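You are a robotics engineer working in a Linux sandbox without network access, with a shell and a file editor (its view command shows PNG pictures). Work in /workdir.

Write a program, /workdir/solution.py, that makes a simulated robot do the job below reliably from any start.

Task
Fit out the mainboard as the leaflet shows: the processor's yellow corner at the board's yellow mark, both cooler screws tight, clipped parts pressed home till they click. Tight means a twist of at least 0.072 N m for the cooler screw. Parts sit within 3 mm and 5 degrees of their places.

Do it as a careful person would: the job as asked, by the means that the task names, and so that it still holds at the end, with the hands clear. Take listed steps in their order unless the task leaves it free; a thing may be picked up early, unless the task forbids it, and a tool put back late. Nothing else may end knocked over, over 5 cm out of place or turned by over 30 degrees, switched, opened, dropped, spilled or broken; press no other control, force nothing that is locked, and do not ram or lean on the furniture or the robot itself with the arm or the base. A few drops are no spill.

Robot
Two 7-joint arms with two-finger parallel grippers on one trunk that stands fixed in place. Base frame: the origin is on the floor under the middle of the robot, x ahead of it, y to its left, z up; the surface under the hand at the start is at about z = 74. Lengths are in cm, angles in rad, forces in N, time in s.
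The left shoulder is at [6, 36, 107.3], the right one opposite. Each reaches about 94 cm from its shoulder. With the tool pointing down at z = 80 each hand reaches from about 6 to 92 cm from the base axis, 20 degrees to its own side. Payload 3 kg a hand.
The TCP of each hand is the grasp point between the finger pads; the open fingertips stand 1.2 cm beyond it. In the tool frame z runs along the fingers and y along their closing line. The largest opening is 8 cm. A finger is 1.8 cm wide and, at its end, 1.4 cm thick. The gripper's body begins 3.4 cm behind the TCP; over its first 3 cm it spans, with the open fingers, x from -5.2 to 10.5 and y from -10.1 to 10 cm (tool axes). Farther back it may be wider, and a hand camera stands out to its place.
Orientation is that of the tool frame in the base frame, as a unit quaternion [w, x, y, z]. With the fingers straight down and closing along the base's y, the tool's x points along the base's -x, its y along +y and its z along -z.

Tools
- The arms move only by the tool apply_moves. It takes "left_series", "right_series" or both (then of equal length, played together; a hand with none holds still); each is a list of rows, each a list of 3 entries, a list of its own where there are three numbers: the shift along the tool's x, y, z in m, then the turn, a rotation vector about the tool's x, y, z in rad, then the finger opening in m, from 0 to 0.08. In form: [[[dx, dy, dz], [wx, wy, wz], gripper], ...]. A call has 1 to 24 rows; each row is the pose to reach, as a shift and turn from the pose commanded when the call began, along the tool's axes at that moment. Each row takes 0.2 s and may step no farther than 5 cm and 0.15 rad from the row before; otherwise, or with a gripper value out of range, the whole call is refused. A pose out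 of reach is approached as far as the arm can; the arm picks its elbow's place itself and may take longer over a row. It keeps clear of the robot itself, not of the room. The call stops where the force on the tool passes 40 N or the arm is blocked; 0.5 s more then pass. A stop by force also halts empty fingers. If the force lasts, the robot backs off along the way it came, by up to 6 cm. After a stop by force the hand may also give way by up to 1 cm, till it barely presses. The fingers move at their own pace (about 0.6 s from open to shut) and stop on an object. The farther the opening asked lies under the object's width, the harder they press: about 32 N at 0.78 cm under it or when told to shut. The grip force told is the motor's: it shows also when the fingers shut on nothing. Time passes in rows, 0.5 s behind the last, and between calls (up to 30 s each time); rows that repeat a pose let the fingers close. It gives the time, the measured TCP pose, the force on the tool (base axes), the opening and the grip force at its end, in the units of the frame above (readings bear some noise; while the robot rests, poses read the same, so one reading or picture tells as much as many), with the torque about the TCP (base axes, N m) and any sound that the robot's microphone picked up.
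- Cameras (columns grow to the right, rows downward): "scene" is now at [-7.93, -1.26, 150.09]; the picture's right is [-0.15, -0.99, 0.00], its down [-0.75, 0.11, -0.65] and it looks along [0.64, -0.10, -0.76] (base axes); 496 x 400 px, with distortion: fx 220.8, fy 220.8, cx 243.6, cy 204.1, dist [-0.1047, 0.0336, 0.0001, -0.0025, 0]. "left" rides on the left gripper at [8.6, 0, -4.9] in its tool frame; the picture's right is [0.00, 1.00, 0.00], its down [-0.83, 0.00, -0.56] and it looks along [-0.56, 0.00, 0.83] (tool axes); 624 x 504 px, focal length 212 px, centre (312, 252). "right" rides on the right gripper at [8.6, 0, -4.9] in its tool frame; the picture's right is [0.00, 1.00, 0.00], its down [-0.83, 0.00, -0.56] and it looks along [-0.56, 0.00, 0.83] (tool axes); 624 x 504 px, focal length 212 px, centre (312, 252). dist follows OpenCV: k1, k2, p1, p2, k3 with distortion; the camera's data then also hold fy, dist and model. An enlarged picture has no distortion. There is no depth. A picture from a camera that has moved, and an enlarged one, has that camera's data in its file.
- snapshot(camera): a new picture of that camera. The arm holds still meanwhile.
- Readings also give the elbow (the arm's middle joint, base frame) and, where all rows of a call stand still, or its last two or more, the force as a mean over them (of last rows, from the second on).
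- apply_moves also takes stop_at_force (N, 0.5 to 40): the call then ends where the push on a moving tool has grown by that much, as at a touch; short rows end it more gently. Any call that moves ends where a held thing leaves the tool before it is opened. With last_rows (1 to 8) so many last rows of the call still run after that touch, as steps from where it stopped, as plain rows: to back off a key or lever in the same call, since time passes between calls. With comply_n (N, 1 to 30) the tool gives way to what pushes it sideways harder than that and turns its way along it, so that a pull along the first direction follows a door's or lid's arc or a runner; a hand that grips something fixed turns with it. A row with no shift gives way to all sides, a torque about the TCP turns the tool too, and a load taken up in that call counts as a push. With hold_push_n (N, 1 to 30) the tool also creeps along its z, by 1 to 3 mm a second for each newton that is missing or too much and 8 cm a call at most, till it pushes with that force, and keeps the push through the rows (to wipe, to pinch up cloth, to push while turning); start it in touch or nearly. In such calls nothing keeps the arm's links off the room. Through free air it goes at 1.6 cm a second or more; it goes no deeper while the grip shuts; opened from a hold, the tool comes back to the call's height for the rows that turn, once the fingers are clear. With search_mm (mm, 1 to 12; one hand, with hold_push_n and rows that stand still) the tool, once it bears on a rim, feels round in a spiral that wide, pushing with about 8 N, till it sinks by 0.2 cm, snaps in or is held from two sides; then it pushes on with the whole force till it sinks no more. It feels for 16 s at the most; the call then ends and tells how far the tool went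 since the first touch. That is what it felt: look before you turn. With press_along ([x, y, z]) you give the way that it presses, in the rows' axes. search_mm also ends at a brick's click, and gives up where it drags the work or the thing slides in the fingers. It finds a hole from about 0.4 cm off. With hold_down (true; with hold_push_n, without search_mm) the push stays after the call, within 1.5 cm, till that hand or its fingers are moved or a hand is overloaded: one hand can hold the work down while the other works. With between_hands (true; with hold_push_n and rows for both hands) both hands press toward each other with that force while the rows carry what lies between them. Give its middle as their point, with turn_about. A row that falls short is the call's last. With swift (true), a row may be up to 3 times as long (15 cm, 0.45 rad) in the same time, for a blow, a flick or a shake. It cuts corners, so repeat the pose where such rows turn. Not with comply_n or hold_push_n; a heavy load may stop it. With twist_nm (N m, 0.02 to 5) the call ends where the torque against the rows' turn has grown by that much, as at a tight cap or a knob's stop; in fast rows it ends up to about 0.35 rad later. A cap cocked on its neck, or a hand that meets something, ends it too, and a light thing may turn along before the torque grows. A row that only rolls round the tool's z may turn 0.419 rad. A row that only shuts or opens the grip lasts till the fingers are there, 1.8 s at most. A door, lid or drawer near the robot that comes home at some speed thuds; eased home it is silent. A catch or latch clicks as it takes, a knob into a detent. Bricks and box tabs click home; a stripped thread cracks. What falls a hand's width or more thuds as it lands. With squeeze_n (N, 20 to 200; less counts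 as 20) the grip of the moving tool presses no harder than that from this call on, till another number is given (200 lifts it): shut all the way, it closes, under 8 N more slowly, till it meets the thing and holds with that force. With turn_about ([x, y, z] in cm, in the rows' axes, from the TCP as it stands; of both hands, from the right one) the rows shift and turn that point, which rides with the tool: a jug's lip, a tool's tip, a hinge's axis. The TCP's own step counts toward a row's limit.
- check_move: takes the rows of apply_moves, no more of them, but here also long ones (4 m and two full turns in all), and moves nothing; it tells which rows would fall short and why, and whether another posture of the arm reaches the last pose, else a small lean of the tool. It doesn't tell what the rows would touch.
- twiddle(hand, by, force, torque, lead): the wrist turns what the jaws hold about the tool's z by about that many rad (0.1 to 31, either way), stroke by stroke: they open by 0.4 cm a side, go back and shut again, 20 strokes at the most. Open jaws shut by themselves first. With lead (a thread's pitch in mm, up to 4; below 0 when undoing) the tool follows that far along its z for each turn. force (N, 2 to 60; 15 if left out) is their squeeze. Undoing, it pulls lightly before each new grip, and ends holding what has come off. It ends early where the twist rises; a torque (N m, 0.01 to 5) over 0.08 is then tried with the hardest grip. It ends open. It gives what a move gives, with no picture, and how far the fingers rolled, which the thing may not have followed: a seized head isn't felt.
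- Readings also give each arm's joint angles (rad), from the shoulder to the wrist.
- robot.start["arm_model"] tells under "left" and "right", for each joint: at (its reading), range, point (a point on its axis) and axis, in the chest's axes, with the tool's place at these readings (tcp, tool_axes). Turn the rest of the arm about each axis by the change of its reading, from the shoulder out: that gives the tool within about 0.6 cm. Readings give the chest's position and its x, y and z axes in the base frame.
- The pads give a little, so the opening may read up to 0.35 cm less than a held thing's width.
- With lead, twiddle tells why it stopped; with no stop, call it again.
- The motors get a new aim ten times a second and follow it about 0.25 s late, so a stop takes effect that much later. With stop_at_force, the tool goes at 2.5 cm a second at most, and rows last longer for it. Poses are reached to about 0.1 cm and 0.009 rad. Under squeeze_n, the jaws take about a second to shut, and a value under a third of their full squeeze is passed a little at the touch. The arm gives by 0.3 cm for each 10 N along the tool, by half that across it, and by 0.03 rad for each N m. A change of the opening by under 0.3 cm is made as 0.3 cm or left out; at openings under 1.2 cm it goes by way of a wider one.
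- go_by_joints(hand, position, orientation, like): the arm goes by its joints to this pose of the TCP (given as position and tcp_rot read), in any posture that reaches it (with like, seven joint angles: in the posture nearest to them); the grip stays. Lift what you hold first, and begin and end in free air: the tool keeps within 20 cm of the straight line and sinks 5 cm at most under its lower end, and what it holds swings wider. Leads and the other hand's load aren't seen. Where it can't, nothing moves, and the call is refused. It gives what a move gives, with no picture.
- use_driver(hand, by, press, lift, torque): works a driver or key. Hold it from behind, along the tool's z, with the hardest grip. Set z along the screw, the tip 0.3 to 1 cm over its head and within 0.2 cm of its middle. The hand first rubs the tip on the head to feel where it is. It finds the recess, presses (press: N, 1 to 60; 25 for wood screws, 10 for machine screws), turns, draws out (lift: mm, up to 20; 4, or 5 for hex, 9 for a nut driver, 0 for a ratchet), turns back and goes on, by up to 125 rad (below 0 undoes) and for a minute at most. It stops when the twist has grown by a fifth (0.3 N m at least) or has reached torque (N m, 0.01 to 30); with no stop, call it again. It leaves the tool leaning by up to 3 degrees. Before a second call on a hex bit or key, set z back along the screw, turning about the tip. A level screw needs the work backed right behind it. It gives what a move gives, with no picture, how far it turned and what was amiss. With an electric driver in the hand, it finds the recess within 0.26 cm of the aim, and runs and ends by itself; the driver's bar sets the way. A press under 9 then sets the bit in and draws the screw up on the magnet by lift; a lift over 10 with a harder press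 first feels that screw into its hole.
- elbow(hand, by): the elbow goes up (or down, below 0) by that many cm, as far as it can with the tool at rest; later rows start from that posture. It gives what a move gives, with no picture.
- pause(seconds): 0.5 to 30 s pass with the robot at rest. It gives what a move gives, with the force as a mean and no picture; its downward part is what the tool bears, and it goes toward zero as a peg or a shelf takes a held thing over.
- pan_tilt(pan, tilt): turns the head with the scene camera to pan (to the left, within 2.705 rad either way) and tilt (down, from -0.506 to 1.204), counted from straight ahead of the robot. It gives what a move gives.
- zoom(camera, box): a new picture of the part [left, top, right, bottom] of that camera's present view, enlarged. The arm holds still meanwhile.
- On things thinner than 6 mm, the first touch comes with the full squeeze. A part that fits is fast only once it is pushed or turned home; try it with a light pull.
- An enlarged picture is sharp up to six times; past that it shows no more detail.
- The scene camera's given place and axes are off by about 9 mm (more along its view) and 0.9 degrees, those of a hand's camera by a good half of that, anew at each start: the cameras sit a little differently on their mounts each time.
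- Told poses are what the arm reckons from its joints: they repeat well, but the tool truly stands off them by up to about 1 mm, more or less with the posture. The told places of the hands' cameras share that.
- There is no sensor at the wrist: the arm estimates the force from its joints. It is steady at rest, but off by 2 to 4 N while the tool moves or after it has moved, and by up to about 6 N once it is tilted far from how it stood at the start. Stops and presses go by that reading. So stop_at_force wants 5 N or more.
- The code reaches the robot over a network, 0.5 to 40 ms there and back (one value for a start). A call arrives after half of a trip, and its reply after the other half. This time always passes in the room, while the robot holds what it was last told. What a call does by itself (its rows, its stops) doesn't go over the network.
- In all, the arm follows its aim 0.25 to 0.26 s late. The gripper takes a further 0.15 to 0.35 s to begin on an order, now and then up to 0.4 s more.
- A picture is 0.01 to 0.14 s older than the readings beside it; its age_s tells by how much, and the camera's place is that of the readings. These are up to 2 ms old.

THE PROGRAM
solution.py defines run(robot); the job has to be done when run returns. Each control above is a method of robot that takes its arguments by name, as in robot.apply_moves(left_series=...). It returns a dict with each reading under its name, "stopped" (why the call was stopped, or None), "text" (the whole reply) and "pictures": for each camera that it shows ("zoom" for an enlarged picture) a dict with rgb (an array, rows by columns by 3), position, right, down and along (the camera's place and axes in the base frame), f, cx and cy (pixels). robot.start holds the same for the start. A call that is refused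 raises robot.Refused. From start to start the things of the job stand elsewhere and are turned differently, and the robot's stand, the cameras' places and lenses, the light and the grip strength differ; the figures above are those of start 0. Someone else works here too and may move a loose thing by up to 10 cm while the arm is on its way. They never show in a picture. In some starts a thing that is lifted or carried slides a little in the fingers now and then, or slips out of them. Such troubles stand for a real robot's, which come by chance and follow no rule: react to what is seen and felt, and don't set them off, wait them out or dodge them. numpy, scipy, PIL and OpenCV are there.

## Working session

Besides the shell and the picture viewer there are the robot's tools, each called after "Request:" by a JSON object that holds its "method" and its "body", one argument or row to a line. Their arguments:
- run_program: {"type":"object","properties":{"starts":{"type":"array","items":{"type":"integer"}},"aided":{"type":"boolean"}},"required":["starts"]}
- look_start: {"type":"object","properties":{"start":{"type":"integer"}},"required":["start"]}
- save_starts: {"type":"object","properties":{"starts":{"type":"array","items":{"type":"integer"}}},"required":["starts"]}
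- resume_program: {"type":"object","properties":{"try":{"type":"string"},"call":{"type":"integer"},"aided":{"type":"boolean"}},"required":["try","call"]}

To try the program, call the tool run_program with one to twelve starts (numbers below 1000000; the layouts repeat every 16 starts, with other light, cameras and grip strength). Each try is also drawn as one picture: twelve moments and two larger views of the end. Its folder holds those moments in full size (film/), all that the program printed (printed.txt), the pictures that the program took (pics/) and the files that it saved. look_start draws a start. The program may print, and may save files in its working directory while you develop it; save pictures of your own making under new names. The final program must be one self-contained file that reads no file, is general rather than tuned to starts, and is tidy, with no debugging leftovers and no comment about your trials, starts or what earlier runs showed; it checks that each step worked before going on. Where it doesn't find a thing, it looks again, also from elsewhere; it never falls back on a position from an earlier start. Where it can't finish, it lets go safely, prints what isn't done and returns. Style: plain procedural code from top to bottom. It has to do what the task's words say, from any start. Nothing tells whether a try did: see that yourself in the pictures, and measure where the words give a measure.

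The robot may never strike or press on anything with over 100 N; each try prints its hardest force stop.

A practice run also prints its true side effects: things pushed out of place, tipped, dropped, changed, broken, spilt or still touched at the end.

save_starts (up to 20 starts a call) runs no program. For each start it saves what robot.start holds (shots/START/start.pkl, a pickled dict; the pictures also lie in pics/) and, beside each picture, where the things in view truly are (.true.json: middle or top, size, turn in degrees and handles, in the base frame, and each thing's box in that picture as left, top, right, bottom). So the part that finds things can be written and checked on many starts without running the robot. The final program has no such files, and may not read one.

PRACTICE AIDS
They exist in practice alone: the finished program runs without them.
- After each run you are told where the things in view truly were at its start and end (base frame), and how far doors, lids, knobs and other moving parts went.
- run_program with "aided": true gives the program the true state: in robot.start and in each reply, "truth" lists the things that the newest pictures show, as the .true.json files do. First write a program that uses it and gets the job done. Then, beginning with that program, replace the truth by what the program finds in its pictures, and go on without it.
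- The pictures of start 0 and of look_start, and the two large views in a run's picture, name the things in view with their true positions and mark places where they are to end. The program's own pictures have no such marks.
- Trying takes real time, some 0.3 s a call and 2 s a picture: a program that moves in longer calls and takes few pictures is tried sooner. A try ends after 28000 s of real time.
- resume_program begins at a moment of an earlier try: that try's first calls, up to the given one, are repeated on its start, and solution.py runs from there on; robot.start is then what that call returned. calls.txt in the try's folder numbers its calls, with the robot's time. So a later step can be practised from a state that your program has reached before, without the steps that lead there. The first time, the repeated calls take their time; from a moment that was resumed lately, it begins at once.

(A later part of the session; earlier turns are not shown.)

View /tmp/a.png

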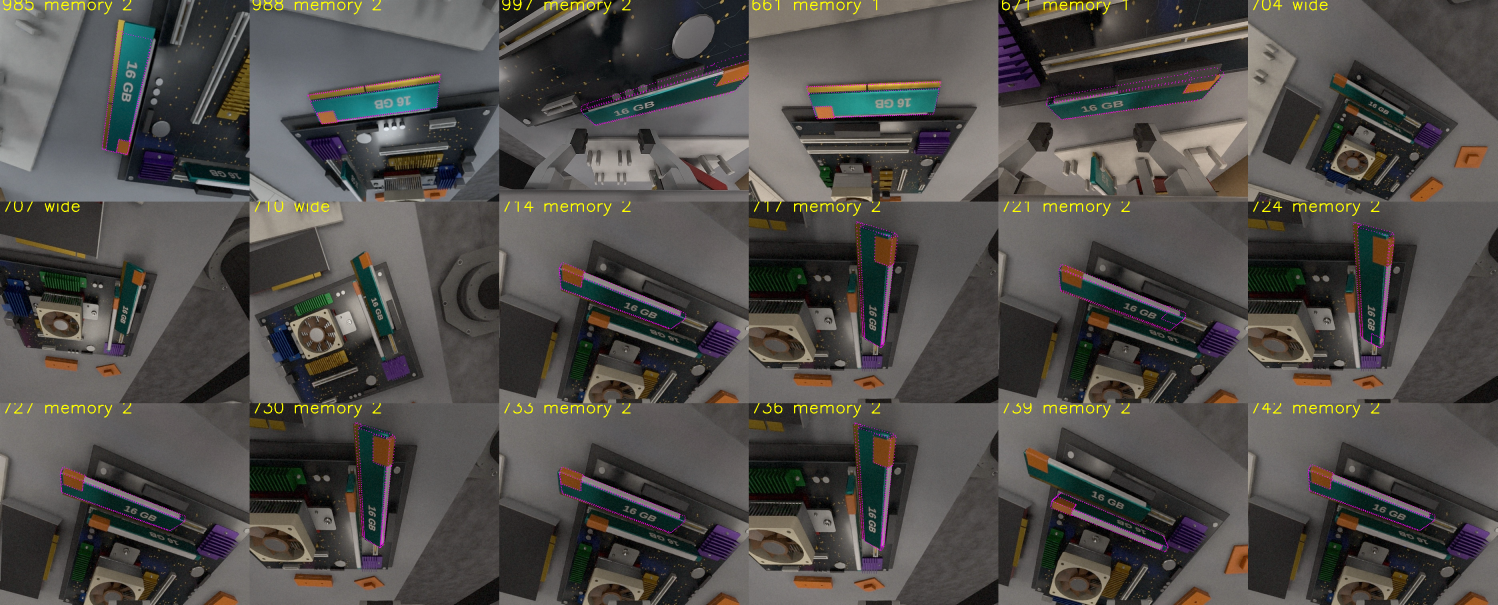

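```bash
cd /workdir && wc -l src/* && cat dev/build.py
```

```text
    92 src/a_base.py
   225 src/b_models.py
    69 src/c1_arm.py
    65 src/c2_clear.py
   245 src/c_move.py
   378 src/d_see.py
    68 src/e_look.py
   256 src/f_find.py
   227 src/f_locate.py
   312 src/g_plan.py
   201 src/h_hold.py
   241 src/i_fit.py
   108 src/j_screws.py
    50 src/k_run.py
  2537 total
import sys,glob
def source():
    s=''.join(open(f).read() for f in sorted(glob.glob('/workdir/src/*.py')))
    return s.replace('@DOTS@',open('/workdir/dev/dots.txt').read())
if __name__=='__main__':
    s=source()
    for a in sys.argv[1:]: s+=open(f'/workdir/dev/{a}.py').read()
    open('/workdir/solution.py','w').write(s)
    compile(s,'solution.py','exec')
```

```bash
cd /workdir && cat src/a_base.py src/b_models.py
```

```text
"""Fits out the mainboard: processor, frame, heat sinks, cooler, screws, fan, memory and cards.

Lengths are in cm and poses are 4 x 4 matrices in the base frame. Every thing has a model made of
coloured boxes, which is matched to the hand cameras' pictures and is used to keep the hands clear.
"""
from itertools import chain
from types import SimpleNamespace

import cv2
import numpy as np
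from scipy.optimize import least_squares
from scipy.spatial import cKDTree
from scipy.spatial.transform import Rotation

HANDS = ("left", "right")
TABLE = 74.0
S = SimpleNamespace()  # all that is known about the robot and the things


class Trouble(Exception):
    """A step did not work."""


class NoWay(Trouble):
    """A hand cannot get somewhere."""


# ---------------------------------------------------------------- poses

def shift(x=0.0, y=0.0, z=0.0):
    pose = np.eye(4)
    pose[:3, 3] = x, y, z
    return pose


def spin(vector):
    pose = np.eye(4)
    pose[:3, :3] = cv2.Rodrigues(np.array(vector, float))[0]
    return pose


def turn(axis, degrees):
    return spin(np.eye(3)["xyz".index(axis)] * np.radians(degrees))


def flat(x, y, z, yaw):
    return shift(x, y, z) @ turn("z", yaw)


def nudge(six):
    """The pose of a shift and a rotation vector."""
    return shift(*six[:3]) @ spin(six[3:6])


def inverse(pose):
    return np.linalg.inv(pose)


def apply(pose, points):
    return np.asarray(points, float) @ pose[:3, :3].T + pose[:3, 3]


def rotation_vector(pose):
    return Rotation.from_matrix(pose[..., :3, :3]).as_rotvec()


def six_of(pose):
    """The pose's shift and rotation vector."""
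    return np.append(pose[:3, 3], rotation_vector(pose))


def apart(a, b):
    """The distance and the angle in degrees between two poses."""
    step = inverse(a) @ b
    return np.linalg.norm(step[:3, 3]), np.degrees(np.linalg.norm(rotation_vector(step)))


def heading(pose):
    return np.degrees(np.arctan2(pose[1, 0], pose[0, 0]))


def unit(vectors):
    return vectors / (np.linalg.norm(vectors, axis=-1, keepdims=True) + 1e-12)


def raised(pose, height):
    return shift(z=height) @ pose


DOWN = turn("y", 180)  # fingers down, camera on the robot's side
CORNERS = np.array([(x, y, z) for x in (-1, 1) for y in (-1, 1) for z in (-1, 1)])


# ---------------------------------------------------------------- the things

FIN = 0.06  # half the thickness of a cooling fin


def box(colour, x, y, z, corner=0.0):
    """An upright box with rounded corners; a single number stands for the range -x to x."""
    low, high = np.transpose([r if isinstance(r, tuple) else (-r, r) for r in (x, y, z)])
    return [(colour, (low + high) / 2, (high - low) / 2, corner)]


def rod(colour, radius, bottom, top):
    return box(colour, radius, radius, (bottom, top), radius)


def spot(colour, radius, z):
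    """A hole or a round patch in a top face."""
    return rod(colour, radius, z, z + 0.002)


def at(boxes, xs, ys):
    return [(colour, middle + [x, y, 0], half, corner) for x in np.atleast_1d(xs) for y in np.atleast_1d(ys)
            for colour, middle, half, corner in boxes]


def finned(colour, half_x, half_y, count, fins, top, holes):
    """A heat sink: a plate with two holes and a row of fins that run along y."""
    return (box(colour, half_x, half_y, (0, 0.3), 0.2) + at(spot(None, 0.18, 0.3), *holes)
            + at(box(colour, FIN, fins[1], (0.3, top)), np.linspace(-1, 1, count) * (fins[0] - FIN), 0))


def slot(x, y, half_x, half_y):
    return at(box("white", half_x, half_y, (0, 0.7)), x, y)


SHAPES = {
    "board": (
        box("dark", 12.6, 11.1, (-1.6, -1.1)) + box("dark", 11.5, 10, (-0.16, 0))
        + at(box("dark", 2.27, 2.27, (0, 0.3)) + box("gold", 1.7, 1.7, (0.3, 0.302)), -1.4, 4)
        + slot((6.6, 9), 2.8, 0.36, 6.925) + slot(-3.2, -4.4, 4.525, 0.36) + slot(-6.35, -8.8, 1.375, 0.36)
        + at(box(None, 0.7, 0.85, (0, 1.4)), -10.9, (7.6, 2.8, -1.8))
        + at(box(None, 0.7, 0.85, (0, 2.5)), -10.9, (5.2, 0.4))
        + at(box("dark", 0.48, 2.6, (0, 1.25)), 10.8, 2.4) + at(box("dark", 1.3, 0.3, (0, 0.65)), 2, -9.3)
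        + at(rod(None, 0.3, 0, 0.7), -6.9, (7.5, 6.6, 2.1, 1.2)) + at(rod(None, 0.3, 0, 0.7), (3.2, 4.1), 8.8)
        + at(rod(None, 0.3, 0, 0.7), (-2, -1.1, -0.2), -9.3) + at(rod(None, 0.92, 0, 0.35), 2.8, -7.6)
        + at(rod(None, 0.5, 0, 0.96), (-6.1, 3.3), 4)
        + at(rod(None, 0.15, 0, 1.9), 2.3, 5.2) + at(rod(None, 0.15, 0, 1.9), -5.1, 2.8)
        + at(rod(None, 0.15, 0, 0.85), -8.6, (1.7, 7.1)) + at(rod(None, 0.15, 0, 0.85), (-4.2, 1.4), 8.8)
        + at(rod(None, 0.15, 0, 0.85), (-7, -0.2), -1.4) + at(rod(None, 0.15, 0, 0.85), (6.3, 9.7), -6.8)),
    "processor": box("green", 1.875, 1.875, (0, 0.12)) + box(None, 1.575, 1.575, (0.12, 0.44)),
    "frame": (at(box("red", 2.89, 0.262, (0, 0.7)), 0, (-2.628, 2.628))
              + at(box("red", 0.262, 2.89, (0, 0.7)), (-2.628, 2.628), 0)),
    "low sink": finned("green", 3.3, 0.8, 14, (2.4, 0.8), 1.5, ((-2.8, 2.8), 0)),
    "tall sink": finned("blue", 1.1, 3.2, 6, (1.1, 2.3), 2.2, (0, (-2.7, 2.7))),
    "drive sink": finned("gold", 3.9, 1.1, 17, (3, 1.1), 1.0, ((-3.4, 3.4), 0)),
    "chipset sink": finned("purple", 2.2, 1.8, 7, (1.3, 1.8), 1.2, ((-1.7, 1.7), 0)),
    "cooler": (
        box(None, 1.7, 1.7, (0, 0.28)) + box("grey", 5.4, 1.7, (0.28, 0.58), 0.2)
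        + box("grey", 2.9, 2.9, (0.58, 0.93))
        + at(box("busy", FIN, 2.9, (0.93, 3)), np.linspace(-2.84, 2.84, 19), 0)
        + at(rod(None, 0.15, 3, 3.6), (-2.5, 2.5), (-2.5, 2.5)) + at(spot(None, 0.27, 0.58), (-4.7, 4.7), 0)
        + at(spot(None, 0.18, 0.58), 3.7, 1.2) + at(spot(None, 0.18, 0.58), -3.7, -1.2)),
    "fan": (box(None, 3, 3, (0, 1.5), 0.3) + box("white", 3, 3, (1.5, 1.502), 0.3) + spot("brown", 2.82, 1.502)
            + spot(None, 1.05, 1.504) + at(spot(None, 0.18, 1.502), (-2.5, 2.5), (-2.5, 2.5))),
    "screw": rod("busy", 0.16, 0, 0.1) + rod("busy", 0.225, 0.1, 1) + rod("busy", 0.45, 1, 1.33)
             + rod("busy", 0.36, 1.33, 1.4),
    "memory": (box("gold", 0.07, 6.665, (0, 0.55)) + box("teal", 0.33, 6.55, (0.55, 3.33))
               + box(None, 0.29, (-5.85, 4.5), (3.33, 3.42)) + box("orange", 0.35, (4.5, 6.5), (2, 3.5))),
    "network card": (
        box("gold", 1.11, 0.08, (0, 0.56)) + box("green", (-2.54, 4.5), 0.08, (0.56, 5))
        + box(None, (-2.66, -2.54), (-1.3, 0.1), (0.46, 6)) + box("dark", (0.5, 3.07), (-0.68, -0.08), (1.6, 4.2))
        + box(None, (-2.45, -0.64), (-0.68, -0.08), (2.35, 3.97))),
    "video card": (
        box("gold", 4.26, 0.08, (0, 0.54)) + box("dark", (-5.71, 9.29), 0.08, (0.54, 6.33))
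        + box("red", (-5.45, 9), (-1.93, -0.08), (0.82, 6.1))
        + box(None, (-5.83, -5.71), (-2.05, 0.08), (0.2, 6.75))),
    "rest": box("orange", 2.8, 2.8, (0, 0.4)) + box(None, 1.3, 1.3, (0.4, 1.5)),
    "block": box("orange", 4, 1.8, (0, 1.4), 0.2) + at(spot(None, 0.245, 1.4), (-1.8, 1.8), 0),
    "holder": (
        box("white", 8.77, 11.75, (0, 0.58))
        + at(box("white", 0.6, 0.23, (0.58, 2.8)), (-4, 4), (6.35, 9))
        + at(box("white", 0.5, 0.9, (0.58, 1.4)), (-4, 4), 7.5)
        + at(box("white", 0.6, 0.23, (0.58, 2.8)), (-2.4, 2), (-0.35, 1.05))
        + at(box("white", 0.65, 0.23, (0.58, 2.2)), (-5.4, 3.4), (-11.02, -9.78, -6.62, -5.38))),
    "leaflet": box("paper", (0, 0.3), 21, (0, 30)),
    "stand": (box("wood", 9.5, 3.5, (0, 6.9), 0.4) + at(spot(None, 0.45, 6.9), 4.2, 0)
              + at(rod("blue", 1.35, 9.5, 19.4), -4.2, 0)),
    "driver": (rod(None, 0.08, 0, 0.7) + rod(None, 0.3, 0.7, 9.3) + rod("dark", 1.4, 9.3, 11.5)
               + box("red", 0.4, (-3.05, 0), (9.8, 10.55)) + box("orange", 2.1, 2.1, (11.5, 21.7), 0.6)
               + at(box("dark", 0.015, 1.28, (12.57, 18.97)), (-2.1, 2.1), 0)),
}

# The gold dots that are printed on the board, in tenths of a mm.
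DOTS = np.array([pair.split(",") + [0] for pair in """
@DOTS@
    """.split()], float) / 100


def within(points, boxes):
    """Which points lie in one of the boxes."""
    _, middles, halves, corners = map(np.array, zip(*boxes))
    beyond = np.abs(points[:, None] - middles) - halves
    sideways = np.linalg.norm(np.maximum(beyond[..., :2] + corners[:, None], 0), axis=-1)
    return ((sideways <= corners) & (beyond[..., 2] < 0)).any(1)


def spaced(half, step):
    count = max(1, round(2 * half / step))
    return ((np.arange(count) + 0.5) / count * 2 - 1) * half


def samples_of(middle, half, corner, step):
    """Points on a box's edges, as (point, normal, other normal, rounded), and on its faces, with normals."""
    rim, edges, faces, up = [], [], [], np.eye(3)[2]
    for quarter in range(4):
        sign = np.array([(1, 1), (-1, 1), (-1, -1), (1, -1)][quarter] + (0,))
        out, onward = turn("z", 90 * quarter)[:3, :2].T
        straight = half @ np.abs(onward) - corner
        rim += [(out * half + onward * s, out) for s in spaced(straight, step) if straight > 1e-6]
        pivot = sign * (half - corner)
        if corner:
            normals = [out * np.cos(a) + onward * np.sin(a) for a in np.linspace(0, np.pi / 2, 7)]
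            rim += [(pivot + corner * unit(a + b), unit(a + b)) for a, b in zip(normals, normals[1:])]
            uprights = [(pivot + corner * unit(a + b), a, b, True) for a, b in zip(normals, normals[1:])]
        else:
            uprights = [(pivot, out, onward, False)]
        edges += [(p + z * up, a, b, rounded) for p, a, b, rounded in uprights
                  for z in spaced(half[2], step) if half[2] > 0.07]
    for side in (up, -up) if half[2] > 0.01 else (up,):
        edges += [(p + side * half, side, normal, False) for p, normal in rim]
        faces += [(np.array([x, y, side[2] * half[2]]), side) for x in spaced(half[0], step)
                  for y in spaced(half[1], step)
                  if np.hypot(*np.maximum(np.abs([x, y]) - half[:2] + corner, 0)) <= corner]
    faces += [(p + z * up, normal) for p, normal in rim for z in spaced(half[2], step) if half[2] > 0.01]
    return [(middle + p, *rest) for p, *rest in edges], [(middle + p, normal) for p, normal in faces]


def build_model(boxes):
    """The outer edges, coloured faces and solid boxes of a shape."""
    solids = [b for b in boxes if b[2][2] > 0.01]
    low = np.min([middle - half for _, middle, half, _ in solids], 0)
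    high = np.max([middle + half for _, middle, half, _ in solids], 0)
    radius = np.linalg.norm(high - low) / 2
    edges, faces, random = [], [], np.random.default_rng(0)
    outer_fin = max(middle[0] * (abs(half[0] - FIN) < 1e-6) for _, middle, half, _ in boxes)
    for colour, middle, half, corner in boxes:
        on_edges, on_faces = samples_of(middle, half, corner, max(0.06, radius / 30))
        inner_fin = abs(half[0] - FIN) < 1e-6 and abs(middle[0]) < outer_fin - 0.01  # easily taken for the next one
        edges += [(*edge, half[2] > 0.01) for edge in on_edges if not inner_fin or random.random() < 0.15]
        faces += [(p, normal, COLOURS.index(colour)) for p, normal in on_faces if colour]
    point, one, other, rounded, solid = map(np.array, zip(*edges))
    buried = within(point + 0.01 * unit(one + other), solids)
    for a, b in ((one, other), (other, one)):
        buried |= within(point + 0.01 * (a - b), solids) & solid & ~rounded
    model = SimpleNamespace(middle=(low + high) / 2, half=(high - low) / 2, radius=radius)
    model.edge, model.one, model.other, model.rounded = (a[~buried] for a in (point, one, other, rounded))
    model.tangent = unit(np.cross(model.one, model.other))
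    point, normal, colour = map(np.array, zip(*faces))
    bare = ~within(point + 0.001 * normal, boxes)
    model.face, model.normal, model.colour = point[bare], normal[bare], colour[bare]
    model.boxes = (np.array([shift(*b[1]) for b in solids]), np.array([b[2] for b in solids]))
    model.cores = (model.boxes[0], np.array([b[2] - 0.3 * b[3] * np.array([1, 1, 0]) for b in solids]))
    add_sketch(model)
    return model


def add_sketch(model):
    """Adds a few of the model's points, and from which of the SIGHTS each one can be seen."""
    random = np.random.default_rng(0)
    edges = random.permutation(len(model.edge))[:1500]
    faces = random.permutation(len(model.face))[:1000]
    eyes = model.middle + SIGHTS * (15 + 2 * model.radius)
    edges_seen = np.array([visible_edges(model, eye, model.cores, edges) for eye in eyes])
    faces_seen = np.array([visible_faces(model, eye, model.cores, faces) for eye in eyes])
    model.sketch = [(edges[np.argsort(~e, kind="stable")[:min(e.sum(), 160)]],
                     faces[np.argsort(~f, kind="stable")[:min(f.sum(), 100)]])
                    for e, f in zip(edges_seen, faces_seen)]


def covered(points, eye, boxes):
    """Which points are hidden from the eye by one of the boxes, given as poses and half sizes."""
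    poses, halves = boxes
    hidden = np.zeros(len(points), bool)
    for pose, half in zip(poses, halves):
        start = (points - pose[:3, 3]) @ pose[:3, :3]
        way = (eye - pose[:3, 3]) @ pose[:3, :3] - start + 1e-9
        a, b = (-half - start) / way, (half - start) / way
        enter, leave = np.minimum(a, b).max(1), np.maximum(a, b).min(1)
        hidden |= (enter < leave) & (leave > 0) & (enter < 1)
    return hidden


def visible_edges(model, eye, boxes, chosen=slice(None)):
    point, one, other = model.edge[chosen], model.one[chosen], model.other[chosen]
    a, b = ((eye - point) * one).sum(1) > 0, ((eye - point) * other).sum(1) > 0
    seen = np.where(model.rounded[chosen], a != b, a | b)
    seen[seen] = ~covered((point + 0.015 * (one + other))[seen], eye, boxes)
    return seen


def visible_faces(model, eye, boxes, chosen=slice(None)):
    point, normal = model.face[chosen], model.normal[chosen]
    facing = (unit(eye - point) * normal).sum(1)
    seen = facing > np.random.default_rng(0).random(len(point))  # slanted faces count less
    seen[seen] = ~covered((point + 0.01 * normal)[seen], eye, boxes)
    return seen


def sphere_points(count):
    z = spaced(1, 2 / count)
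    angle = np.arange(count) * np.pi * (3 - np.sqrt(5))
    return np.column_stack([np.sqrt(1 - z * z) * np.cos(angle), np.sqrt(1 - z * z) * np.sin(angle), z])


SIGHTS = sphere_points(120)
HUES = dict(red=2, orange=20, brown=25, wood=35, gold=43, green=128, teal=173, blue=-137, purple=-94)
COLOURS = list(HUES) + ["dark", "white", "paper", "grey", "busy"]


def model_of(name):
    kind = name.rstrip(" 12")
    if kind not in S.models:
        S.models[kind] = build_model(SHAPES[kind])
    return S.models[kind]
```

```bash
cd /workdir && cat src/c1_arm.py src/c2_clear.py src/c_move.py
```

```text
# ---------------------------------------------------------------- the arms

def forward(hand, angles):
    """For rows of joint angles: the tool's poses, and a point on each joint's axis, and the axes."""
    arm = S.arms[hand]
    poses, points, axes = np.tile(S.chest, (len(angles), 1, 1)), [], []
    for point, axis, angle in zip(np.array(arm["point"]), unit(np.array(arm["axis"])), (angles - arm["at"]).T):
        points.append(poses[:, :3, :3] @ point + poses[:, :3, 3])
        axes.append(poses[:, :3, :3] @ axis)
        joint = np.tile(np.eye(4), (len(angles), 1, 1))
        joint[:, :3, :3] = Rotation.from_rotvec(angle[:, None] * axis).as_matrix()
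        joint[:, :3, 3] = point - joint[:, :3, :3] @ point
        poses = poses @ joint
    end = shift(*arm["tcp"])
    end[:3, :3] = Rotation.from_matrix(np.transpose(arm["tool_axes"])).as_matrix()
    return poses @ end, np.stack(points, 1), np.stack(axes, 1)


def jacobian(poses, points, axes):
    return np.concatenate([np.cross(axes, poses[:, None, :3, 3] - points) / 50, axes], 2).transpose(0, 2, 1)


def side_of(hand):
    return 1 if hand == "left" else -1


def other_hand(hand):
    return HANDS[hand == "left"]


def shoulder(hand):
    return apply(S.chest, S.arms[hand]["point"][0])


def outward(hand, point):
    """The direction from the shoulder to the point, in degrees."""
    x, y = (np.asarray(point)[..., :2] - shoulder(hand)[:2]).T
    return np.degrees(np.arctan2(y, x))


def yaw_of(poses):
    """The tool's turn about its own z, apart from its lean; 0 with the camera on the robot's side."""
    turned = poses[..., :3, :3] @ DOWN[:3, :3]
    return np.degrees(np.arctan2(turned[..., 1, 0] - turned[..., 0, 1], turned[..., 0, 0] + turned[..., 1, 1]))


def postures(hand, goals):
    """Joint angles with the elbow up for each goal, and how far they are from their limits (below 0: too far)."""
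    goals = np.asarray(goals)
    low, high = np.transpose(S.arms[hand]["range"])
    low[3] = 0.45  # the arm is fully stretched here
    bearing = np.radians(outward(hand, goals[:, :3, 3] - 20 * goals[:, :3, 2]))
    angles = np.tile([0, 0.5, 0, 1.8, 0, 0.9, 0.0], (len(goals), 1))
    angles[:, 0] = -side_of(hand) * bearing
    angles[:, 6] = side_of(hand) * (np.radians(yaw_of(goals)) - bearing)
    for _ in range(30):
        poses, points, axes = forward(hand, angles)
        miss = np.hstack([(goals - poses)[:, :3, 3] / 50, rotation_vector(goals @ inverse(poses))])
        slopes = np.delete(jacobian(poses, points, axes), 2, 2)
        step = np.linalg.solve(slopes.transpose(0, 2, 1) @ slopes + 2e-4 * np.eye(6),
                               slopes.transpose(0, 2, 1) @ miss[..., None])[..., 0]
        angles += np.insert(step * (0.4 / np.maximum(np.abs(step).max(1), 0.4))[:, None], 2, 0, 1)
        angles[:, :6] = angles[:, :6].clip(low[:6], high[:6])
    centre = (low[6] + high[6]) / 2
    angles[:, 6] = (angles[:, 6] - centre + np.pi) % (2 * np.pi) + centre - np.pi
    room = np.minimum(angles - low, high - angles).min(1)
    room = np.minimum(room, np.maximum(angles[:, 5] - 0.02, 0.05))  # the wrist is awkward when it is straight
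    return angles, np.minimum(room, 1) - 30 * np.maximum(np.linalg.norm(miss, axis=1) - 0.001, 0) - 0.01

# ---------------------------------------------------------------- keeping clear

def hand_boxes(opening):
    """The fingers, the gripper and its camera in the tool's frame, as poses and half sizes."""
    parts = []
    for side in (-1, 1):
        for half, thick, z in ((0.9, 1.45, (-0.6, 1.2)), (1.05, 2.0, (-1.4, -0.6)), (1.05, 2.7, (-3.4, -1.4))):
            parts += at(box(None, half, thick / 2, z), 0, side * (opening + thick) / 2)
    parts += (box(None, 3.15, 10.15, (-10.5, -3.4)) + box(None, (-5.3, -3), 1.8, (-10, -4.2))
              + box(None, (6.5, 10.6), 1.6, (-9, -3.4)) + box(None, (3, 6.5), 1.8, (-10.5, -6))
              + box(None, 5, 5, (-21, -10.5)))
    return np.array([shift(*part[1]) for part in parts]), np.array([part[2] for part in parts])


def boxes_of(name):
    return placed(model_of(name).boxes, S.things[name])


def obstacles(*left_out):
    held = [load[0] for load in S.held.values() if load]
    return joined(placed(hand_boxes(8), shift(z=-100)),
                  *[boxes_of(name) for name in S.things if name not in left_out and name not in held])


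def gaps(poses, own, others, floor=TABLE):
    """For each pose, the least gap of the boxes that it carries to the others and the table, up to 3 cm."""
    if len(poses) > 500:
        return np.concatenate([gaps(half, own, others, floor) for half in np.array_split(poses, 2)])
    moved = np.asarray(poses)[:, None] @ own[0]
    reach = (np.abs(moved[..., :3, :3]) @ own[1][..., None])[..., 0]
    least = np.minimum((moved[..., 2, 3] - reach[..., 2]).min(1) - floor, 3)
    other_reach = (np.abs(others[0][:, :3, :3]) @ others[1][..., None])[..., 0]
    near = np.ones(moved.shape[:2] + (len(other_reach),), bool)
    for k in range(3):
        near &= np.abs(moved[..., k, 3, None] - others[0][:, k, 3]) < reach[..., k, None] + other_reach[:, k] + 3
    pairs = np.argwhere(near)
    for first in range(0, len(pairs), 20000):
        pose, mine, other = pairs[first:first + 20000].T
        a, b = moved[pose, mine, :3, :3].transpose(0, 2, 1), others[0][other, :3, :3].transpose(0, 2, 1)
        axes = unit(np.concatenate([a, b, np.cross(a[:, :, None], b[:, None]).reshape(-1, 9, 3)], 1))
        apart_ = np.abs(axes @ (moved[pose, mine, :3, 3] - others[0][other, :3, 3])[..., None])
        apart_ -= np.abs(axes @ a.transpose(0, 2, 1)) @ own[1][mine, :, None]
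        apart_ -= np.abs(axes @ b.transpose(0, 2, 1)) @ others[1][other, :, None]
        apart_[np.linalg.norm(axes, axis=2) < 0.5] = -np.inf
        np.minimum.at(least, pose, apart_.max((1, 2)))
    return least


def arm_gaps(hand, angles):
    """The least gap of the wrist and the forearm to the things."""
    points = forward(hand, angles)[1]
    cube = (np.eye(4)[None], np.full((1, 3), 6.5))
    places = [shift(*(p[5] + share * (p[3] - p[5]))) for p in points for share in (0, 0.3, 0.6)]
    return gaps(places, cube, obstacles()).reshape(-1, 3).min(1)


def carried(hand):
    """The boxes of the hand and of what it holds, in the tool's frame."""
    boxes = hand_boxes(S.opening[hand] if not S.held[hand] else width(hand))
    if S.held[hand]:
        model, grip = model_of(S.held[hand][0]), S.held[hand][1]
        outline = model.boxes if len(model.boxes[0]) < 8 else (shift(*model.middle)[None], model.half[None])
        boxes = joined(boxes, placed(outline, grip))
    return boxes

# ---------------------------------------------------------------- moving

PACE = 3.0  # the longest step of a row


def call(name, **arguments):
    try:
        reply = getattr(S.robot, name)(**arguments)
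    except S.robot.Refused as refusal:
        S.aim = {hand: tool(hand) for hand in HANDS}
        raise NoWay(f"{name} was refused: {refusal}") from refusal
    S.calls += 1  #dbg
    if "left_position" in reply:
        S.reading, S.resting = reply, name == "pause"
    S.sounds += " ".join(line for line in reply["text"].splitlines() if line.startswith("heard"))
    if "heard" in reply["text"] or reply["stopped"]:  #dbg
        print("   ", name, brief(reply, arguments))  #dbg
    return reply


def rest():
    """Lets the arms come to rest."""
    if not S.resting:
        call("pause", seconds=0.5)


def tool(hand):
    w, x, y, z = S.reading[hand + "_tcp_rot"]
    pose = shift(*S.reading[hand + "_position"])
    pose[:3, :3] = Rotation.from_quat([x, y, z, w]).as_matrix()
    return pose


def joints(hand):
    return np.array(S.reading[hand + "_joint angles"], float)


def width(hand):
    return S.reading[hand + "_grip_width"]


def rows(hand, poses):
    """The rows for these poses. Tiny turns are left out, as every turn ends with an error of its own."""
    steps = inverse(S.aim[hand]) @ np.array(poses)
    turns = rotation_vector(steps)
    turns *= np.linalg.norm(turns, axis=1).max() > 0.004
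    S.aim[hand] = S.aim[hand] @ nudge(np.append(steps[-1, :3, 3], turns[-1]))
    return [[(step[:3, 3] / 100).tolist(), vector.tolist(), S.opening[hand] / 100]
            for step, vector in zip(steps, turns)]


def review_aim(hand, trust):
    """Draws the reckoning of the commanded pose toward the measured one."""
    distance, angle = apart(S.aim[hand], tool(hand))
    shares = np.repeat([1 if distance > 0.15 else 1 - trust, 1 if angle > 0.9 else 0.25], 3)
    S.aim[hand] = S.aim[hand] @ nudge(shares * six_of(inverse(S.aim[hand]) @ tool(hand)))


def line(start, goal, step=PACE, angle=7.5):
    """The poses on the straight way from start to goal, without the first."""
    distance, degrees = apart(start, goal)
    count = max(1, int(np.ceil(max(distance / step, degrees / angle))))
    vector = rotation_vector(inverse(start) @ goal)
    way = goal[:3, 3] - start[:3, 3]
    return [shift(*way * k / count) @ start @ spin(vector * k / count) for k in range(1, count + 1)]


def follow(hand, poses, **options):
    """Moves through the poses and gives the last reply; ends early at a stop."""
    for first in range(0, len(poses), 24):
        reply = call("apply_moves", **{hand + "_series": rows(hand, poses[first:first + 24])}, **options)
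        short = apart(tool(hand), S.aim[hand])[0] > 1.5
        review_aim(hand, 0 if reply["stopped"] or "hold_push_n" in options else 0.65)
        if reply["stopped"] or short:
            break
    check_holds()
    return reply


def check_holds():
    """Raises Trouble if a hand has lost what it held; that is then to be looked for under the fingers."""
    for hand in [hand for hand in HANDS if S.held[hand]]:
        if "left the tool" in (S.reading["stopped"] or "") or S.reading[hand + "_gripper_force"] < 8:
            call("pause", seconds=1.0)
        if width(hand) < 0.08:
            (name, grip), S.held[hand] = S.held[hand], None
            S.lost[name] = tool(hand) @ grip
            S.things.pop(name, None)
            move(hand, tool(hand) @ shift(z=-4), 1, stop_at_force=10)
            raise Trouble(f"the {name} has slipped out of the fingers")


def move(hand, goal, step=PACE, **options):
    return follow(hand, line(S.aim[hand], goal, step), **options)


def stay(hand, count=1, **options):
    return follow(hand, [S.aim[hand]] * count, **options)


def sweep(start, goal, extra, step=PACE, angle=7.0):
    """The poses on a straight way on which yaw and lean change evenly, with extra degrees of yaw."""
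    yaws = np.array([yaw_of(start), yaw_of(goal)])
    leans = [rotation_vector(pose @ inverse(turn("z", yaw) @ DOWN)) for pose, yaw in zip((start, goal), yaws)]
    change = (yaws[1] - yaws[0] + 180) % 360 - 180 + extra
    way = goal[:3, 3] - start[:3, 3]
    turning = abs(change) + np.degrees(np.linalg.norm(leans[1] - leans[0]))
    count = max(1, int(np.ceil(max(np.linalg.norm(way) / step, turning / angle))))
    return [shift(*(start[:3, 3] + k * way)) @ spin(leans[0] + k * (leans[1] - leans[0]))
            @ turn("z", yaws[0] + k * change) @ DOWN for k in np.arange(1, count + 1) / count]


def lifted(hand, pose, height, upright):
    """The pose at this height, drawn in toward the shoulder if it is far out; if upright, with less lean."""
    way = pose[:3, 3] - 20 * pose[:3, 2] - shoulder(hand)
    back = min(max(np.hypot(*way[:2]) - 70, 0), 0.7 * (height - pose[2, 3]))
    lean = rotation_vector(pose @ inverse(turn("z", yaw_of(pose)) @ DOWN))
    lean *= upright * min((height - pose[2, 3]) / 10, 1)
    return shift(*-back * unit(way[:2]), height - pose[2, 3]) @ pose @ spin(-lean @ pose[:3, :3])


def plain_ways(hand, start, goal):
    """Ways that rise from the start, cross over and sink to the goal, the lowest first; then the straight ones."""
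    base = max(start[2, 3], goal[2, 3])
    leaning = max(start[2, 2], goal[2, 2]) > -0.94
    heights = [base + rise for rise in (0, 3, 7, 12, 19, 28) if base + rise < 116]
    if np.linalg.norm((goal - start)[:2, 3]) > 10:
        heights.sort(key=lambda height: height < TABLE + 8)  # something may lie there that has not been seen
    for height in heights:
        for upright in (False, True)[:1 + leaning]:
            first, last = lifted(hand, start, height, upright), lifted(hand, goal, height, upright)
            for extra in (0, 360, -360):
                way = (sweep(start, first, 0) if height > start[2, 3] else []) + sweep(first, last, extra)
                yield way + (sweep(last, goal, 0, 2) if height > goal[2, 3] else [])
    for extra in (0, 360, -360):
        yield sweep(start, goal, extra)


def detours(hand, start, goal):
    """Ways by random places near both ends, between which the joints turn evenly; the shortest first."""
    stops, random = [], np.random.default_rng(0)
    for wide in np.linspace(2, 15, 250):
        ends = [raised(end, random.choice([0, 3, 7])) @ shift(z=-random.choice([0, 0, 5])) for end in (start, goal)]
        stops += [ends[0]] + [shift(*random.normal(size=2) * wide, abs(random.normal()) * wide)
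                              @ lifted(hand, end, end[2, 3] + random.uniform(0, 10), random.random() < 0.7)
                              for end in ends] + [ends[1]]
    angles, room = (values.reshape(250, 4, -1) for values in postures(hand, stops))
    turning = np.abs(np.diff(angles, axis=1)).sum(2)
    for k in np.argsort(turning.sum(1)):
        if room[k].min() > -0.02 and room[k, 1:3].min() > 0.1:
            steps = np.vstack([np.linspace(*angles[k, leg:leg + 2], 2 + int(turning[k, leg] / 0.15))[1:]
                               for leg in range(3)])
            poses = [start, stops[4 * k], *forward(hand, steps[:-1])[0], stops[4 * k + 3], goal]
            yield [pose for a, b in zip(poses, poses[1:]) for pose in line(a, b)]


def route(hand, start, goal, others):
    """A way to the goal that the arm can go and that keeps clear; None if there is none."""
    own = carried(hand)
    ends = gaps([start, goal], own, others)
    for way in chain(plain_ways(hand, start, goal), detours(hand, start, goal)):
        fine = np.array([p for a, b in zip([start] + way, way) for p in line(a, b, 1.5, 4)])
        leeway = [end + 0.3 * np.linalg.norm(fine[:, :2, 3] - pose[:2, 3], axis=1) - 0.15
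                  for end, pose in zip(ends, (start, goal))]
        if (gaps(fine, own, others) < np.minimum(np.min(leeway, 0), 1.5)).any():
            continue
        angles, room = postures(hand, [start] + way)
        angles[0, 6] = joints(hand)[6] if abs(angles[0, 6] - joints(hand)[6]) > 3 else angles[0, 6]
        if (room[2:] > -0.02).all() and np.abs(np.diff(angles[:, 6])).max() < 2.5 \
                and (arm_gaps(hand, angles) > 0).all():
            return way
    return None


def all_but(hand):
    """The boxes of all that this hand could run into."""
    other = other_hand(hand)
    return joined(obstacles(), placed(carried(other), tool(other)))


def unwind(hand):
    """Brings the arm back to its elbow-up posture, with the tool where it is."""
    (best,), (room,) = postures(hand, [tool(hand)])
    now, aim = joints(hand), S.aim[hand]
    best[6] += 2 * np.pi * np.round((now[6] - best[6]) / (2 * np.pi))
    if np.abs(best - now).max() < 0.45 or room < -0.1:
        return
    way = forward(hand, np.linspace(now, best, 15))[0]
    if min(best[1], now[1]) > 0.3:
        call("elbow", hand=hand, by=30)
    elif gaps(way, carried(hand), all_but(hand)).min() > 1.5:
        x, y, z, w = Rotation.from_matrix(aim[:3, :3]).as_quat()
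        try:
            call("go_by_joints", hand=hand, position=aim[:3, 3].tolist(), orientation=[w, x, y, z], like=best.tolist())
        except NoWay:
            return
    print("unwind", hand, now.round(2), best.round(2), joints(hand).round(2), six(inverse(aim) @ tool(hand)))  #dbg
    review_aim(hand, 0)


def travel(hand, goal, alone=True):
    """Takes the hand to the goal round all that is in the way; alone, the other hand is parked first."""
    if alone:
        park(other_hand(hand))
    for _ in range(3):
        way = route(hand, S.aim[hand], goal, all_but(hand))
        if way is None:
            S.noway = hand, goal, joints(hand), {h: width(h) for h in HANDS}  #dbg
            checkpoint("noway")  #dbg
            raise NoWay(f"the {hand} hand has no clear way")
        for piece in np.array_split(way, -(-len(way) // 14)):
            unwind(hand)
            if "force" in (follow(hand, piece)["stopped"] or ""):
                S.doubt = True
                raise Trouble(f"the {hand} hand has met something")
            if apart(tool(hand), piece[-1])[0] > 1.5:
                break
        distance, angle = apart(tool(hand), goal)
        if distance < 0.5 and angle < 1.5:
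            return
        print("TRAVEL short", distance, angle, S.reading["stopped"], joints(hand))  #dbg
    raise NoWay(f"the {hand} hand does not get there")


def settle(hand, goal, tolerance=0.05):
    """Moves to a goal nearby and corrects what is left; the height matters less."""
    for _ in range(4):
        miss = (tool(hand) - goal)[:3, 3] * [1, 1, 0.6]
        if np.linalg.norm(miss) < tolerance and apart(tool(hand), goal)[1] < 9 * tolerance:
            break
        if move(hand, goal, 2.0)["stopped"]:
            break
        rest()


def set_fingers(hand, opening, **options):
    S.opening[hand] = float(np.clip(opening, 0, 8))
    return stay(hand, **options)


def park(hand):
    goal = shift(48, 52 * side_of(hand), 106) @ DOWN
    if apart(tool(hand), goal)[0] > 3:
        travel(hand, goal, alone=False)
```

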